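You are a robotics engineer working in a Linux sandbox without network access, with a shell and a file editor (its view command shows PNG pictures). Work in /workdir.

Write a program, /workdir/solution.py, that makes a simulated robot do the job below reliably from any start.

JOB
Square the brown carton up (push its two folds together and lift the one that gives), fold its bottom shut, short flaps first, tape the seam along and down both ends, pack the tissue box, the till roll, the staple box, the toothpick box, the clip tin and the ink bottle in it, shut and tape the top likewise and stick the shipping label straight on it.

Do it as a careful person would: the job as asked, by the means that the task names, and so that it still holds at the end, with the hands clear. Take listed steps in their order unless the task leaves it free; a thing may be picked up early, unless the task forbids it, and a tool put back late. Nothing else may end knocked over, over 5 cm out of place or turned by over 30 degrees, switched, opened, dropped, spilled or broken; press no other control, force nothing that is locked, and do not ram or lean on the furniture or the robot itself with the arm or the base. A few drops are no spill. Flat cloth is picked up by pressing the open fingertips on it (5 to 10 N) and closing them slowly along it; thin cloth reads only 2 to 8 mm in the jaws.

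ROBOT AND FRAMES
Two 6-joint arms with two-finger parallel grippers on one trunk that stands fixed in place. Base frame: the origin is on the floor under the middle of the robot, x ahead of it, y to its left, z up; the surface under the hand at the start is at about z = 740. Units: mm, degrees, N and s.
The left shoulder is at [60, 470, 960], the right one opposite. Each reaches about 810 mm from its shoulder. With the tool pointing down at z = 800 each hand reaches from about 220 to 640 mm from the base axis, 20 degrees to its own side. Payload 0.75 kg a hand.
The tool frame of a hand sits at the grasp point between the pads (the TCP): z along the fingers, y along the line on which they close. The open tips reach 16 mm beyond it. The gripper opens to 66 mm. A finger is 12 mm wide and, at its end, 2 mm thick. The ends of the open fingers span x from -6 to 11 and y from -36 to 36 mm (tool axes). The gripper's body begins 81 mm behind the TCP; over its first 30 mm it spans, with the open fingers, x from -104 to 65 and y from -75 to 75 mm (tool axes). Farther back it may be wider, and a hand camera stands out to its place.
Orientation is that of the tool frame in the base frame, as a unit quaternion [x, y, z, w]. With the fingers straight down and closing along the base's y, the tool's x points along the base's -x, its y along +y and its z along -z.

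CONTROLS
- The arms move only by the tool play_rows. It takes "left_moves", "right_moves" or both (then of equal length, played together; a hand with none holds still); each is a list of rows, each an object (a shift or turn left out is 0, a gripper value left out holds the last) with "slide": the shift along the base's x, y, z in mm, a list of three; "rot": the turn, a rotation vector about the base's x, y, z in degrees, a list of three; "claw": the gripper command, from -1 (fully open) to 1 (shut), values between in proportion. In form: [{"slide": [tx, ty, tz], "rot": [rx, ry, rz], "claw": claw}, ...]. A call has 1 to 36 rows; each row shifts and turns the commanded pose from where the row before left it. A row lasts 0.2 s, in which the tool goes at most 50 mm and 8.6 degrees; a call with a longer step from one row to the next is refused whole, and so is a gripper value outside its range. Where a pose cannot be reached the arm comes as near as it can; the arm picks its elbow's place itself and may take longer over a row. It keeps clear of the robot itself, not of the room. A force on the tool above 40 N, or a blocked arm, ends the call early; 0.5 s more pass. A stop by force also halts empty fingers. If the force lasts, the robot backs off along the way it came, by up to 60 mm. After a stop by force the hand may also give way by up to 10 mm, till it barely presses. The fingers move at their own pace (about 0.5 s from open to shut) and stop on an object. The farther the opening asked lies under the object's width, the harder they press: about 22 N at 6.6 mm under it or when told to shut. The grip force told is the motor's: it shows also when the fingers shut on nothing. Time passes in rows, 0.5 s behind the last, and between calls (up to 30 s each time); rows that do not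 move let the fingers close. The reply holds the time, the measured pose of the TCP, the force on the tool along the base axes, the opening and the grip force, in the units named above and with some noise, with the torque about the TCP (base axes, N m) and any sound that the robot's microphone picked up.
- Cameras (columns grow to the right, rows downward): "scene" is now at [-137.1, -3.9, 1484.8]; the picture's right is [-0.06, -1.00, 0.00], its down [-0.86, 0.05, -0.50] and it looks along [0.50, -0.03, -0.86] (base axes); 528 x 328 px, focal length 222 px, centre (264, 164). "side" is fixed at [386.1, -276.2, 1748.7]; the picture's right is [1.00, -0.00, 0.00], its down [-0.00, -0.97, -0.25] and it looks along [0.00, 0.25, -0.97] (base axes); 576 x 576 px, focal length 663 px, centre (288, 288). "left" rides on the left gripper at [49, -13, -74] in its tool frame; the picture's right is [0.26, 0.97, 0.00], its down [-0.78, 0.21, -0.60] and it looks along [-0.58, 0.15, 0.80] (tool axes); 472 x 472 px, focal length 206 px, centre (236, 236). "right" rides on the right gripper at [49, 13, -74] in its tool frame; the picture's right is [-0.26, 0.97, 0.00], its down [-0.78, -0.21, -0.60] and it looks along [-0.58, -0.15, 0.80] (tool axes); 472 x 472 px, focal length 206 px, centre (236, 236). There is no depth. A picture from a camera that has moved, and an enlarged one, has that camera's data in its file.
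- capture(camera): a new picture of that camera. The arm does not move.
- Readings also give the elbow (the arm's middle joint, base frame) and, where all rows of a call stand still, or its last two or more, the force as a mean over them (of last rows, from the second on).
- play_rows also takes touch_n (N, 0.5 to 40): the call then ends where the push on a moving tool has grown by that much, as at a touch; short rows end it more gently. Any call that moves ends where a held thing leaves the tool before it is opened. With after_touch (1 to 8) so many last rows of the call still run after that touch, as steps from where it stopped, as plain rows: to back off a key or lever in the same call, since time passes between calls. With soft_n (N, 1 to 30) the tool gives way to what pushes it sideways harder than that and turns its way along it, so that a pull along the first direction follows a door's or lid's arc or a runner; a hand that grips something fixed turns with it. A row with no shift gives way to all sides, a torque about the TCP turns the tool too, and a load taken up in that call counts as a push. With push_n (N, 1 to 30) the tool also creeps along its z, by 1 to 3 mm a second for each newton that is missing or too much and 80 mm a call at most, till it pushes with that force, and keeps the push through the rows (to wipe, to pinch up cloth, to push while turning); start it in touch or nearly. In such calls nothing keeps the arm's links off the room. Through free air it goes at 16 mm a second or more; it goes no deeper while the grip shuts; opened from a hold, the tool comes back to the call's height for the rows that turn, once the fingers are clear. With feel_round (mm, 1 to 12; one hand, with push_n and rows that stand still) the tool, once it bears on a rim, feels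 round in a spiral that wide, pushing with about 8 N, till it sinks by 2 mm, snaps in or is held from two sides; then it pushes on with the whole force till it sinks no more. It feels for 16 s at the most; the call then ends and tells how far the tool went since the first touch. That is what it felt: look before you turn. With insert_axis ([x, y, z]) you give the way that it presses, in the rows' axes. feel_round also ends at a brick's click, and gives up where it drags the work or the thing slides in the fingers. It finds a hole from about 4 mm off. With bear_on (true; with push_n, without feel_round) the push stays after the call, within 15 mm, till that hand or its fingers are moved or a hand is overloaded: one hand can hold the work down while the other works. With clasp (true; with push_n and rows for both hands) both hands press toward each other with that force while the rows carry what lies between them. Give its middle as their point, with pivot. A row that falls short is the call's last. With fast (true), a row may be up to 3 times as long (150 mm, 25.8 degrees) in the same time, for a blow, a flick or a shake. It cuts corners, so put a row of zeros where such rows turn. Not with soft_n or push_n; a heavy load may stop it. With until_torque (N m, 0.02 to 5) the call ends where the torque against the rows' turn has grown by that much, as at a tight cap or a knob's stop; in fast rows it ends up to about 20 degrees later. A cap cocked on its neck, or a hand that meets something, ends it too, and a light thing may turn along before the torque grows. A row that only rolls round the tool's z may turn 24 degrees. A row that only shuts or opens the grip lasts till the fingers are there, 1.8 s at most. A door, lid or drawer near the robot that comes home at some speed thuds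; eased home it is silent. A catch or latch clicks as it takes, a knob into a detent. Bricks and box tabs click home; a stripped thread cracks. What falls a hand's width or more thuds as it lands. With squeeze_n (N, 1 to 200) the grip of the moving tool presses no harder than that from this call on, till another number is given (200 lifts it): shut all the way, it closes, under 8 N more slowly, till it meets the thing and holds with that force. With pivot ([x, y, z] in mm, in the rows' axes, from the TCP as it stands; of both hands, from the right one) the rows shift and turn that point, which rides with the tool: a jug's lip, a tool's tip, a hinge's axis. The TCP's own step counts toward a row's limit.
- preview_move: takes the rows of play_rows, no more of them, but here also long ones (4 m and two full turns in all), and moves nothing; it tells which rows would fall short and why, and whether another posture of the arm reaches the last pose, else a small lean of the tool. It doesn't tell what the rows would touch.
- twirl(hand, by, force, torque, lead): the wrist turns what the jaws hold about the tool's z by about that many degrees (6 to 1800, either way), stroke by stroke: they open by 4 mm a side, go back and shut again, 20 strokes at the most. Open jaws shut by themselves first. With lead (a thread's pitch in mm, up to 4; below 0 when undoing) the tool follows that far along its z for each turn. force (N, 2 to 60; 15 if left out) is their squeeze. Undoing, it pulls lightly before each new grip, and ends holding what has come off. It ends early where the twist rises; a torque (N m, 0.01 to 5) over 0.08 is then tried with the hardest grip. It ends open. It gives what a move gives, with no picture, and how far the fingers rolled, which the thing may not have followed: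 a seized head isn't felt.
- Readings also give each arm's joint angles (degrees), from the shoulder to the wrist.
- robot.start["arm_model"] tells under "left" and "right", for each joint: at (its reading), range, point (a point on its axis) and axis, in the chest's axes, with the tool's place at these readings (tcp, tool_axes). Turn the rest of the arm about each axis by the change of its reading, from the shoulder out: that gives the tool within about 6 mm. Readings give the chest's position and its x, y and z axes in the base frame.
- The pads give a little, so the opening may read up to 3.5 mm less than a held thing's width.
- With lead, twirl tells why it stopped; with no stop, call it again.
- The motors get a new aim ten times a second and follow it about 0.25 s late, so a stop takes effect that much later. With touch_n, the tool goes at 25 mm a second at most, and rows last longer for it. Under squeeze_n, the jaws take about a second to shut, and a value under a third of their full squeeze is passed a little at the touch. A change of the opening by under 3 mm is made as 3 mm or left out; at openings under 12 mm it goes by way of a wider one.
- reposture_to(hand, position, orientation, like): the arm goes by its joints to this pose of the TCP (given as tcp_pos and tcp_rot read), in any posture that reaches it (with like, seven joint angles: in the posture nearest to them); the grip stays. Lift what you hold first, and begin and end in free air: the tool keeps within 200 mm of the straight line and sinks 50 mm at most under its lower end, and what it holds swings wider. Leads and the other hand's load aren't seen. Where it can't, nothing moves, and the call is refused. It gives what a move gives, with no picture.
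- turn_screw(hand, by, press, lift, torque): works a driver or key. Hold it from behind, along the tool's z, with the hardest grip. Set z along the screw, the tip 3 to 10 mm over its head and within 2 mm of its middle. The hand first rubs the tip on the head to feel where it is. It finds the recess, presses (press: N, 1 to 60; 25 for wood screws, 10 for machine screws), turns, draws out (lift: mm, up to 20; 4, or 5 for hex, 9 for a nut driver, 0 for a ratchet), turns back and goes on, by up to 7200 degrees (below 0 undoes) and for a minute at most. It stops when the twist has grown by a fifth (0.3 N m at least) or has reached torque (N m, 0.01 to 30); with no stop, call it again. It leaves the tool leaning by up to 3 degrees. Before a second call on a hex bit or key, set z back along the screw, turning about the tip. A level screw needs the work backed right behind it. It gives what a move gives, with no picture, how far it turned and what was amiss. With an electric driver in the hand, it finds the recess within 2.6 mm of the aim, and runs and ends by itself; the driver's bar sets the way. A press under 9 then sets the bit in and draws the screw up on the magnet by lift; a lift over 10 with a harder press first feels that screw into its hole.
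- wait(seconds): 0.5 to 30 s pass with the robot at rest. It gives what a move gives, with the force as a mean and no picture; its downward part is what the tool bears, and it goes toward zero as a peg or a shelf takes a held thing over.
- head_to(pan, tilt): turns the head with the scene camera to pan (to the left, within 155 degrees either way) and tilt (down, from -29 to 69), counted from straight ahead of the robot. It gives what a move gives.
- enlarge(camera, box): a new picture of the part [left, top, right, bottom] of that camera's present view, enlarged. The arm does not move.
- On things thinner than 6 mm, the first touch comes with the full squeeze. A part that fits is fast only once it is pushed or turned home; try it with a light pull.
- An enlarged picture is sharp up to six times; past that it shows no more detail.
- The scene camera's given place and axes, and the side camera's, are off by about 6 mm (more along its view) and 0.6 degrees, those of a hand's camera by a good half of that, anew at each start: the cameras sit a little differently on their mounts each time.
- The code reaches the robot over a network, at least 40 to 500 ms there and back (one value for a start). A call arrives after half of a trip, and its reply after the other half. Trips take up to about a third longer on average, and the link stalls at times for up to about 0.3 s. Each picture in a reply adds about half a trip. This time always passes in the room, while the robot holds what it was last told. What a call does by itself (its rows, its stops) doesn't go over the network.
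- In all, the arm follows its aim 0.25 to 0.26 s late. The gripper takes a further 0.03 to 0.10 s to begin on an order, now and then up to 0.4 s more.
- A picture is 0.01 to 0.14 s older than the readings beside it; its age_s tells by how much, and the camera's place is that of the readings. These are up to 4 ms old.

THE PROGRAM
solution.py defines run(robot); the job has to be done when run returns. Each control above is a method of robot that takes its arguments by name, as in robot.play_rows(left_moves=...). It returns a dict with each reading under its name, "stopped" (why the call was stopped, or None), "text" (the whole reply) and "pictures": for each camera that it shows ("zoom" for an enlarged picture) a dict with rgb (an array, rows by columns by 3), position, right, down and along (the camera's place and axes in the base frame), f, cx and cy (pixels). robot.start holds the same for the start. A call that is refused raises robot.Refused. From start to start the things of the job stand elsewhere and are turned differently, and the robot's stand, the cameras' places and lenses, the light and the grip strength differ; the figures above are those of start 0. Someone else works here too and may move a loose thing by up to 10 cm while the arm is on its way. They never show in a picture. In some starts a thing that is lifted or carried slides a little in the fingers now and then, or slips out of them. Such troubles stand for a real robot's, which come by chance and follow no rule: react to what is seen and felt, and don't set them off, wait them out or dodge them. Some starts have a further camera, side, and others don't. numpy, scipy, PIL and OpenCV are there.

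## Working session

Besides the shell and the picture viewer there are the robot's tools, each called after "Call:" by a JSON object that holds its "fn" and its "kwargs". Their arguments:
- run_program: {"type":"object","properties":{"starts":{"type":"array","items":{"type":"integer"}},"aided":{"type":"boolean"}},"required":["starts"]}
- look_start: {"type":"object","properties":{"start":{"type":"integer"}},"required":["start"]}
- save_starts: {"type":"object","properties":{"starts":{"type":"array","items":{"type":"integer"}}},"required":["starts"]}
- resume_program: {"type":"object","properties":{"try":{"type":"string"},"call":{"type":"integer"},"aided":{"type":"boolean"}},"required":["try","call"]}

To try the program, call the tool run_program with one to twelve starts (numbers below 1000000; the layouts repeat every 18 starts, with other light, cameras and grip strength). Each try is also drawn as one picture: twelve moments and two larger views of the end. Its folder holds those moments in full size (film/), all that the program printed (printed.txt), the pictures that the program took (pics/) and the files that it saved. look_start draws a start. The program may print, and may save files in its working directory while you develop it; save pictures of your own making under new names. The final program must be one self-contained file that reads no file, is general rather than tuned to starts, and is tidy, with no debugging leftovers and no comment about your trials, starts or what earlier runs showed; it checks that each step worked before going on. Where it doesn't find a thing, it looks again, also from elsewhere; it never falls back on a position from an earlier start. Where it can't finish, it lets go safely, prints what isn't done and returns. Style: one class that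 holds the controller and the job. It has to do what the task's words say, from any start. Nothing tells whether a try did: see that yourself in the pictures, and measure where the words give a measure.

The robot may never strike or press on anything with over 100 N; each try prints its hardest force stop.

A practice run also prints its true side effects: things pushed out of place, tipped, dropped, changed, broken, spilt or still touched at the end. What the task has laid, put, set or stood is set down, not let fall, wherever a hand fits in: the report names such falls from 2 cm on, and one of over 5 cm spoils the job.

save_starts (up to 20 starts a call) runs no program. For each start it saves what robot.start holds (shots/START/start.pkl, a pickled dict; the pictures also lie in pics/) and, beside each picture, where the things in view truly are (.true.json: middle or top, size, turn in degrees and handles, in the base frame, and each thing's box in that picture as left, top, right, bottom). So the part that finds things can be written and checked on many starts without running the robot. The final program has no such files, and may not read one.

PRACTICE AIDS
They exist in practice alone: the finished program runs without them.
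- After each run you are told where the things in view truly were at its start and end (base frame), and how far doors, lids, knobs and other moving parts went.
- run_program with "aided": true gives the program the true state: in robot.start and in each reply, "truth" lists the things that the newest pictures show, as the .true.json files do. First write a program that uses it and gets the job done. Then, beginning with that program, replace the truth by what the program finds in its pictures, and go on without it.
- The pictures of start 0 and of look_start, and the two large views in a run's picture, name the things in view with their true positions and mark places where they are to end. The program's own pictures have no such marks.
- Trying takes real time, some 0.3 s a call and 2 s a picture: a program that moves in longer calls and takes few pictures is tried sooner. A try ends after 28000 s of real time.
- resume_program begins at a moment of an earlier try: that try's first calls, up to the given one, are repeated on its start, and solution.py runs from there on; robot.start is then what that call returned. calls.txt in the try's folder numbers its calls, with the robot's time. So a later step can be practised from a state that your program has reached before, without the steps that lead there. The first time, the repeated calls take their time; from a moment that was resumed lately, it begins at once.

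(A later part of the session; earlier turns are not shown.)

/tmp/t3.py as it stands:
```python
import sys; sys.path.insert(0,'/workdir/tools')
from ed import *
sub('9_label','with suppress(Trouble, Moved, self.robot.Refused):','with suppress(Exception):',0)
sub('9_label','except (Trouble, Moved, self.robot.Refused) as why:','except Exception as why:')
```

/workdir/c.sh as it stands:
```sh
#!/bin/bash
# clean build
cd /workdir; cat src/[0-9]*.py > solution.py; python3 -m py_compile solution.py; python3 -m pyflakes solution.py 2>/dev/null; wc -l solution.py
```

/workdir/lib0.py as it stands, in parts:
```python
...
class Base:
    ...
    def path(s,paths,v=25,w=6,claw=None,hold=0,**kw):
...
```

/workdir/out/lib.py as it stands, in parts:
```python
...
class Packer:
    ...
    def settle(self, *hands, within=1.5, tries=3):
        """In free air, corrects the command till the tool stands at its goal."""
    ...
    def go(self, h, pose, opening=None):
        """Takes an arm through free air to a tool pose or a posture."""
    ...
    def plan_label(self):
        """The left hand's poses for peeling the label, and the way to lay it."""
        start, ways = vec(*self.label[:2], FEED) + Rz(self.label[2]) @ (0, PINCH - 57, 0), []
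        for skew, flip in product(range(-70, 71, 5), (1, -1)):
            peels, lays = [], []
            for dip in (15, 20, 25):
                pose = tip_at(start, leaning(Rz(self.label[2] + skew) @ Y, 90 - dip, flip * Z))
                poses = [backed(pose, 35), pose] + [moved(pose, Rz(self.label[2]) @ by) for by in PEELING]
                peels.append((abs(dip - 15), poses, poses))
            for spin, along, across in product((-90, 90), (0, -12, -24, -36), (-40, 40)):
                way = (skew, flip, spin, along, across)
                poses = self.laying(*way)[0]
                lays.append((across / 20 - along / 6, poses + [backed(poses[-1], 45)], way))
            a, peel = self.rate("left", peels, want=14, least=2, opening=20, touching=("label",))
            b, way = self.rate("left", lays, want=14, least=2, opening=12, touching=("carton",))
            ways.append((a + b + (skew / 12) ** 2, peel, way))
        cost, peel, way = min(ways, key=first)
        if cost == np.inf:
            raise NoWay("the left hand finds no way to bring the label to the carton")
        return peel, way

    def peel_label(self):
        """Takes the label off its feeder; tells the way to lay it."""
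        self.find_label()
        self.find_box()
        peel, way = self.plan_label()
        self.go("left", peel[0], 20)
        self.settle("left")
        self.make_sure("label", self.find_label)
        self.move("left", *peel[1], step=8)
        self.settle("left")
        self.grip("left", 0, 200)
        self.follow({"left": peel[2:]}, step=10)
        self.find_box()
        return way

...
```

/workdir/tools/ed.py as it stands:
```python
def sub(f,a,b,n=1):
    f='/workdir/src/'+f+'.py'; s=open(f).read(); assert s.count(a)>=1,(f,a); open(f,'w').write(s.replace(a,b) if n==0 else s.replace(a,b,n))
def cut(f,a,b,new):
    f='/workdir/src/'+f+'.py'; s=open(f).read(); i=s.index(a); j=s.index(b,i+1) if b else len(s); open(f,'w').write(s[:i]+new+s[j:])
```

```bash
cd /workdir && cat src/4_look.py
```

```text
    # ---- looking ----

    def mounted(self, camera, view, q=None):
        """A view with its camera's place put right by the calibration."""
        if camera == "scene":
            return nudged(view, self.mount[camera])
        p, R = self.forward(camera, self.joints(camera) if q is None else q)
        return view._replace(p=p + R @ self.mount[camera][:3], R=R @ turn(self.mount[camera][3:]))

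    def see(self, camera):
        picture = self.call("capture", camera=camera)["pictures"][camera]
        return self.mounted(camera, view_of(picture, self.gains.get(camera, 1)))

    def zoom(self, middle, reach):
        """An enlarged view from the head that shows so many mm above and below a point."""
        wide = nudged(self.wide, self.mount["scene"])
        size = 2 * wide.centre + 1
        half = size * min(0.5, wide.f * reach / ((middle - wide.p) @ wide.R[:, 2]) / size[1])
        at = np.clip(project(wide, middle), half, size - half)
        reply = self.call("enlarge", camera="scene", box=[int(round(c)) for c in (*(at - half), *(at + half))])
        return self.mounted("scene", view_of(reply["pictures"]["zoom"], self.gains["scene"]))

    def eye_pose(self, h, eye, target, roll):
        """The tool pose in which the hand's camera sees a target from a place, clear of the fingers."""
        R = axes(target - eye, Rz(roll)[:, 0]) @ Rx(-12) @ turn(self.mount[h][3:]).T
        return eye - R @ self.mount[h][:3], R

    def glance(self, h, eye, target):
        ways = [(0, [pose], pose) for roll in range(0, 360, 30) for pose in [self.eye_pose(h, eye, target, roll)]]
        self.go(h, self.choose(h, "have a look", ways), 66)
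        return self.see(h)

    def spot_carton(self):
        """Finds the flat carton from the head: its place and an enlarged view of it."""
        for pan, tilt in ((-10, 50), (-25, 45), (5, 45)):
            self.call("head_to", pan=pan, tilt=tilt)
            picture = self.call("capture", camera="scene")["pictures"]["scene"]
            self.gains["scene"] = balance(view_of(picture), level_grid((600, -100), 300, TABLE, 10) * (1, 2, 1))
            self.wide = view_of(picture, self.gains["scene"])
            place = find_flat_carton(self.wide)
            if place is not None:
                return place, self.zoom(vec(*place[:2], TABLE) + Rz(place[2])[:, 0] * SHORT, 190)
        raise Trouble("the flat carton is not to be seen")

    def calibrate(self):
        """Finds the errors of the joints' readings and the cameras' mounts from views of the flat carton."""
        place, view = self.spot_carton()
        middle = vec(*place[:2], TABLE) + Rz(place[2])[:, 0] * SHORT
        self.things["sheet"] = [standing(middle[0] + 330, middle[1], 0, (200, 600, 400))]
        self.things["unseen"] = [standing(600, 0, 0, (900, 2000, 110))]
        sightings = [("scene", None, view, register(view, place))]
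        dice = np.random.default_rng(1)
        for h in HANDS:
            postures = []
            for _ in range(3000):
                eye = middle + dice.uniform((-200, -50, 230), (30, 300, 380)) * (1, -side(h), 1)
                q = self.inverse(h, *self.eye_pose(h, eye, middle, dice.uniform(-180, 180)))
                if slack(q) > 12 and abs(q[3]) < 85 and abs(q[5]) < 130 and q[2] < 140 and self.room(h, [q])[0] > 30:
                    postures.append(q)
            if len(postures) < 10:
                raise Trouble(f"the {h} hand cannot look at the carton")
            spread, picked = np.array(postures) * (2, 1.5, 1, 1, 1.5, 0.5), [0]
            while len(picked) < 10:
                picked.append(cdist(spread, spread[picked]).min(1).argmax())
            for q in sorted((postures[k] for k in picked), key=lambda q: q[5]):
                self.go(h, q)
                if h not in self.gains:
                    self.gains[h] = balance(self.see(h), level_grid(middle, 90, TABLE, 10), BROWN)
                view = self.see(h)
                sightings.append((h, self.joints(h) - self.zero[h], view, register(view, place)))
            self.park(h)
        del self.things["unseen"]
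        self.adjust(place, [s for s in sightings if s[3]])

    def adjust(self, place, sightings):
        """Fits the calibration and the carton's place to the poses from which the cameras saw it."""
        if any(sum(s[0] == c for s in sightings) < n for c, n in (("scene", 1), ("left", 5), ("right", 5))):
            raise Trouble("the cameras do not show the flat carton well enough")
        given, pivot = dict(self.mount), vec(*place[:2], TABLE)
        play = {c: np.diag(vec(0.7, 0.7, 0.7, 0.2, 0.2, 0.2) ** 2) * (c != "scene") for c in given}
        weights = [np.linalg.cholesky(np.linalg.inv(spread + play[c])).T for c, _, _, (_, spread) in sightings]
        usual = np.r_[[50] * 3, [5] * 3, [0.5] * 3, ([1.2, 1, 1, 2.5, 2, 2.5] + [3] * 3 + [0.3] * 5) * 2]

        def misses(x):
            self.mount["scene"] = x[3:9]
            for h, own in zip(HANDS, x[9:].reshape(2, -1)):
                self.zero[h], self.mount[h] = own[:6], given[h] + own[6:12]
                self.foot[h] = turn([own[12] + 0.45 * side(h), own[13] + 0.2, 0])
            out = [x / usual]
            for weight, (camera, q, view, (seen, _)) in zip(weights, sightings):
                view = self.mounted(camera, view, None if q is None else q + self.zero[camera])
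                p, R = pivot + vec(*x[:2], 0) + Rz(x[2]) @ (seen.p - pivot), Rz(x[2]) @ seen.R
                out.append(weight @ np.r_[view.p - p, turn_of(view.R @ R.T)])
            return np.concatenate(out)

        x = least_squares(misses, np.zeros(37), loss="soft_l1", f_scale=2).x
        misses(x)
        self.flat = place + x[:3]
        self.box = lying(*self.flat)
        for h in HANDS:
            aim = self.aim[h]
            self.resync(h)
            self.aim[h] = aim

    def views(self, near, reach):
        """Views in which to look for a thing: where it should be, all over the table, and from the idle hands."""
        yield self.zoom(near, reach)
        for y in sorted((200, -150, -500), key=lambda y: abs(y - near[1])):
            yield self.zoom(vec(470, y, TABLE + 50), 280)
        for h in HANDS:
            if np.abs(self.posture[h] - PARK).max() < 1:
                view = self.glance(h, vec(400, -260 * side(h), 1130), vec(470, -200 * side(h), TABLE))
                self.park(h)
                yield view

    def locate(self, name, view, shape, guesses, spread, tint=None):
        """The best fit of a thing's shape from some guesses. The other things and the arms may hide it."""
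        solids = solids_of(b for other, bs in self.things.items() if other not in ("table", "sheet", name) for b in bs)
        balls = np.vstack([arm_balls(h, self.joints(h), self.foot[h], hand_balls(h, self.opening(h))) for h in HANDS])
        fits = (fit(view, shape, guess, spread, tint, (solids, balls)) for guess in guesses)
        return max(fits, key=first, default=(0.0, None, 0.0))

    def seek(self, name, near, *looks):
        """The place of a thing; where that is not near its known one, a second look is aimed at it."""
        place = self.search(name, near, *looks)
        return place if norm(place[:2] - near[:2]) < 50 else self.search(name, place, *looks)

    def search(self, name, near, shapes, resting, colours):
        """The place of a thing that rests on the table, and the number of its shape.

        Its shapes, the likeliest first, are its solids, the marks at which it shows its colour, and the yaws to try."""
        for view in self.views(vec(*near[:2], MAT + 30), 170):
            tint, fits = likeness(view, *colours), []
            for k, (solids, marks, yaws) in enumerate(shapes):
                level = resting(*near[:3])[0][2] + marks[0][2]
                for spot in [p for p in spots(view, tint, level) if self.edge - 20 < p[0] < 790][:20]:
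                    guesses = [(*(spot - Rz(yaw) @ mark)[:2], yaw) for mark, yaw in product(marks, yaws)]
                    quality, place, _ = self.locate(name, view, lambda x: posed(solids, *resting(*x)), guesses,
                                                    (8, 8, 12 if len(yaws) > 1 else 0.01), tint)
                    enough = ENOUGH.get(name, 0.38 if k else 0.33)
                    if quality > enough and self.plausible(name, view, corners(posed(solids, *resting(*place)))):
                        fits.append((quality - 0.04 * (k > 0) - norm(place[:2] - near[:2]) / 3000, vec(*place, k)))
            if fits:
                return max(fits, key=first)[1]
        raise Trouble(f"the {name} is not to be seen")

    def plausible(self, name, view, points):
        """Whether a thing with these corners is well within a view, on the table and not inside another."""
        middle, blocks = points.mean(0), [b for other, bs in self.things.items() if other != name for b in bs]
        return (shown(view, project(view, points)).mean() > 0.9 and middle[0] > self.edge - 5
                and gaps(np.array([(*middle, 5)]), blocks)[0] > 0)

    def floor(self, x, y):
        """The height of the table, or of a board on it, at a place or at many."""
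        boards = [b for name, bs in self.things.items() if name.endswith("board") for b in bs]
        off = gaps(np.column_stack(np.broadcast_arrays(x, y, MAT - 4, 0)), boards) > 0 if boards else np.zeros_like(x)
        return np.where(off, TABLE, MAT).reshape(np.shape(x))

    def on_floor(self, x, y, yaw):
        return vec(x, y, self.floor(x, y)), Rz(yaw)

    def lying_gun(self, x, y, yaw):
        """The pose in which the gun comes to rest at a place; over a board's edge it tilts."""
        sole = GUN_SOLE @ Rz(yaw).T + (x, y, 0)
        heights = (self.floor(*sole.T[:2]) - sole[:, 2] - SLOPES @ GUN_SOLE[:, :2].T).max(1)
        k = np.argmin(heights + SLOPES @ GUN_MIDDLE[:2])
        return vec(x, y, heights[k]), Rz(yaw) @ axes(vec(*-SLOPES[k], 1), Y)

    def find_label(self):
        self.label = self.seek("label", self.label, [([LABEL, FEEDER], [(0, 0, 0)], ALL_ROUND)],
                               lambda x, y, yaw: (vec(x, y, FEED), Rz(yaw)), ["white"])[:3]
        x, y, _ = self.label + Rz(self.label[2]) @ (0, 27, 0)
        self.things["label"] = [standing(x, y, self.label[2], (120, 116, FEED - MAT), MAT),
                                standing(*self.label, (76, 114, 1), FEED)]

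    def find_gun(self):
        self.gun = self.seek("tape gun", self.gun, [(GUN, [REEL + 24 * Z], ALL_ROUND)], self.lying_gun, ["red"])[:3]
        self.things["tape gun"] = gun_blocks(*self.lying_gun(*self.gun))

    def find_good(self, name):
        """Finds one of the goods; after a slip or two misses, also how it lies."""
        good = GOODS[name]
        forms = [good] + tumbled(good) if self.doubt[name] > 1 else [self.forms[name]]
        shapes = [good_shape(form) for form in forms]
        x, y, yaw, k = self.seek(name, self.goods[name], shapes, self.on_floor, good_colours(good))
        self.forms[name] = forms[int(k)]
        self.note_good(name, vec(x, y, yaw, self.floor(x, y)))

    def note_good(self, name, place):
        self.goods[name], self.things[name] = place, good_blocks(self.forms[name], *place)

    def look_closer(self, h, name, place):
        """How far one of the goods is off a place, as the hand over it sees it."""
        view, good = self.see(h), self.forms[name]
        guesses = [place + (0, 0, 0, up) for up in (-5, 0, 5)]
        quality, x, _ = self.locate(name, view, lambda x: at_place(good_solids(good), *x), guesses,
                                    (5, 5, 0.01 if is_round(good) else 4, 3), likeness(view, *good_colours(good)))
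        if quality < 0.27 or norm(x - place) > 18:
            raise Moved(f"the {name} has been moved")
        return x - place

    def find_board(self, name, near, size):
        view, board = self.zoom(vec(*near[:2], MAT), 220), slab(0, 0, *size, 0, MAT - TABLE)
        _, place, _ = self.locate(name, view, lambda x: at_place([board], *x, TABLE), [near], (14, 14, 6),
                                  likeness(view, "card", "grey"))
        self.things[name] = [standing(*place, (*size, MAT - TABLE))]

    def fit_box(self, view, box, shifts=(0,), turns=(0,), spread=(12, 12, 5, 5, 6)):
        guesses = [measures(box) + (*off, 0, 0, 0, 0, 0) for off in product(shifts, shifts, turns)]
        spread = (*spread[:4], *[0.01 if lies(box) else spread[4]] * 4)
        quality, x, length = self.locate("carton", view, lambda x: solids_of(panels(remeasured(box, *x))), guesses,
                                         spread, likeness(view, "card", "grey"))
        return quality, remeasured(box, *x), length

    def find_box(self, *or_else, flaps=()):
        """Finds the carton as it is expected, or else in one of some other attitudes; some flaps may stand anyhow."""
        for view in self.views(self.box.middle, 215):
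            for shifts, turns, enough in (((-8, 8), [0], 0.52), (range(-100, 101, 50), (-25, 0, 25), 0.4)):
                fits = [self.fit_box(view, box, shifts, turns) for box in (self.box, *or_else)]
                quality, box, length = max(fits, key=first)
                for k, fold in product(flaps, (0, 20, 38, 56, 88)):
                    other = self.fit_box(view, folded(box, k, fold), spread=(3, 3, 2, 2, 6))
                    if other[2] > length + (35 if k == BACK else 80):
                        quality, box, length = other
                if quality > enough:
                    self.box = box
                    return self.expect(*box.upper)
        raise Trouble("the carton is not to be seen")

    def find_flat(self, *or_else):
        self.box = lying(*self.flat, self.box.corner)
        self.find_box(*(lying(*self.flat, corner) for corner in or_else))
        self.flat = vec(*panels(self.box)[0][1][:2], heading(self.box.R[:, 0]))

    def make_sure(self, name, find):
        """Looks again at a thing that a hand is about to touch, as far as the arm does not hide it."""
        was = self.things[name]
        with suppress(Trouble):
            find()
        if np.median([norm(a[1] - b[1]) for a, b in zip(was, self.things[name])]) > 8:
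            raise Moved(f"the {name} has been moved")

    def survey(self):
        """Finds the table's edge and all that stands beside the carton."""
        self.edge = table_edge(self.mounted("scene", self.wide), -170)
        self.label, self.gun = self.flat + (0, 300, 0), self.flat - (0, 380, 0)
        self.find_label()
        self.find_gun()
        self.gun_home, middle = self.gun, self.label - Rz(self.label[2]) @ (0, 80, 0)
        self.find_board("gun board", self.gun, (330, 150))
        self.find_board("goods board", middle, (230, 340))
        for name in GOODS:
            self.goods[name] = middle - Rz(middle[2]) @ (0, 60, 0)
            self.find_good(name)
```

```bash
cd /workdir && python3 - <<'E'
import sys; sys.path.insert(0,'tools')
from ed import *
sub('9_label','''        self.go("left", peel[0], 20)
        self.settle("left")
''','''        self.go("left", peel[0], 26)
        self.settle("left", tries=6)
''')
sub('9_label','want=14, least=2, opening=20, touching=("label",)','want=14, least=2, opening=26, touching=("label",)')
E
./c.sh; cat dry.sh; cat tools/verify.py
```

```text
2260 solution.py
#!/bin/bash
cd /workdir; export OMP_NUM_THREADS=1
python3 tools/t3.py 0,2,4,6,8,10,12,14,16 "$@" > /tmp/o0 2>&1 & python3 tools/t3.py 1,3,5,7,9,11,13,15,17 "$@" > /tmp/o1 2>&1; wait; cat /tmp/o0 /tmp/o1 | sort -s -n -k1,1
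import sys,glob,os,re,cv2,numpy as np
sys.path.insert(0,'tools'); from mont import mont
run=sys.argv[1]; tops=[];rows=[]
def tag(f,t,size=None,crop=None):
    im=cv2.imread(f)
    if crop: im=im[crop[1]:crop[3],crop[0]:crop[2]]
    if size: im=cv2.resize(im,size,interpolation=cv2.INTER_AREA)
    im=np.clip(im*(170/max(40,np.percentile(im,95))),0,255).astype(np.uint8)
    cv2.putText(im,t,(4,14),0,.5,(0,255,255),1); return im
for d in sorted(glob.glob(f'runs/{run}_*')):
    s=d.split('start')[1]
    P=sorted(glob.glob(d+'/pics/*.png'),key=lambda f:int(os.path.basename(f).split('_')[0]))
    K=''.join(os.path.basename(f)[:-4].split('_')[1][0] for f in P)
    at=[m.start() for m in re.finditer('zlr',K)]
    print(s,len(P),at,K[at[-1]+3:] if at else '')
    tops.append(tag(P[-1],s))
    if len(at)>1:
        a,b=at[0],at[-1]; c=(90,30,400,340); z=(190,190)
        rows+=[tag(P[a],s+' bottom',z,(90,0,450,328)),tag(P[a+1],'bottom L',z,c),tag(P[a+2],'bottom R',z,c),tag(P[b+1],'top L',z,c),tag(P[b+2],'top R',z,c)]
mont(tops,'out/tops.png',3,.8); mont(rows,'out/ends.png',10,1)
```

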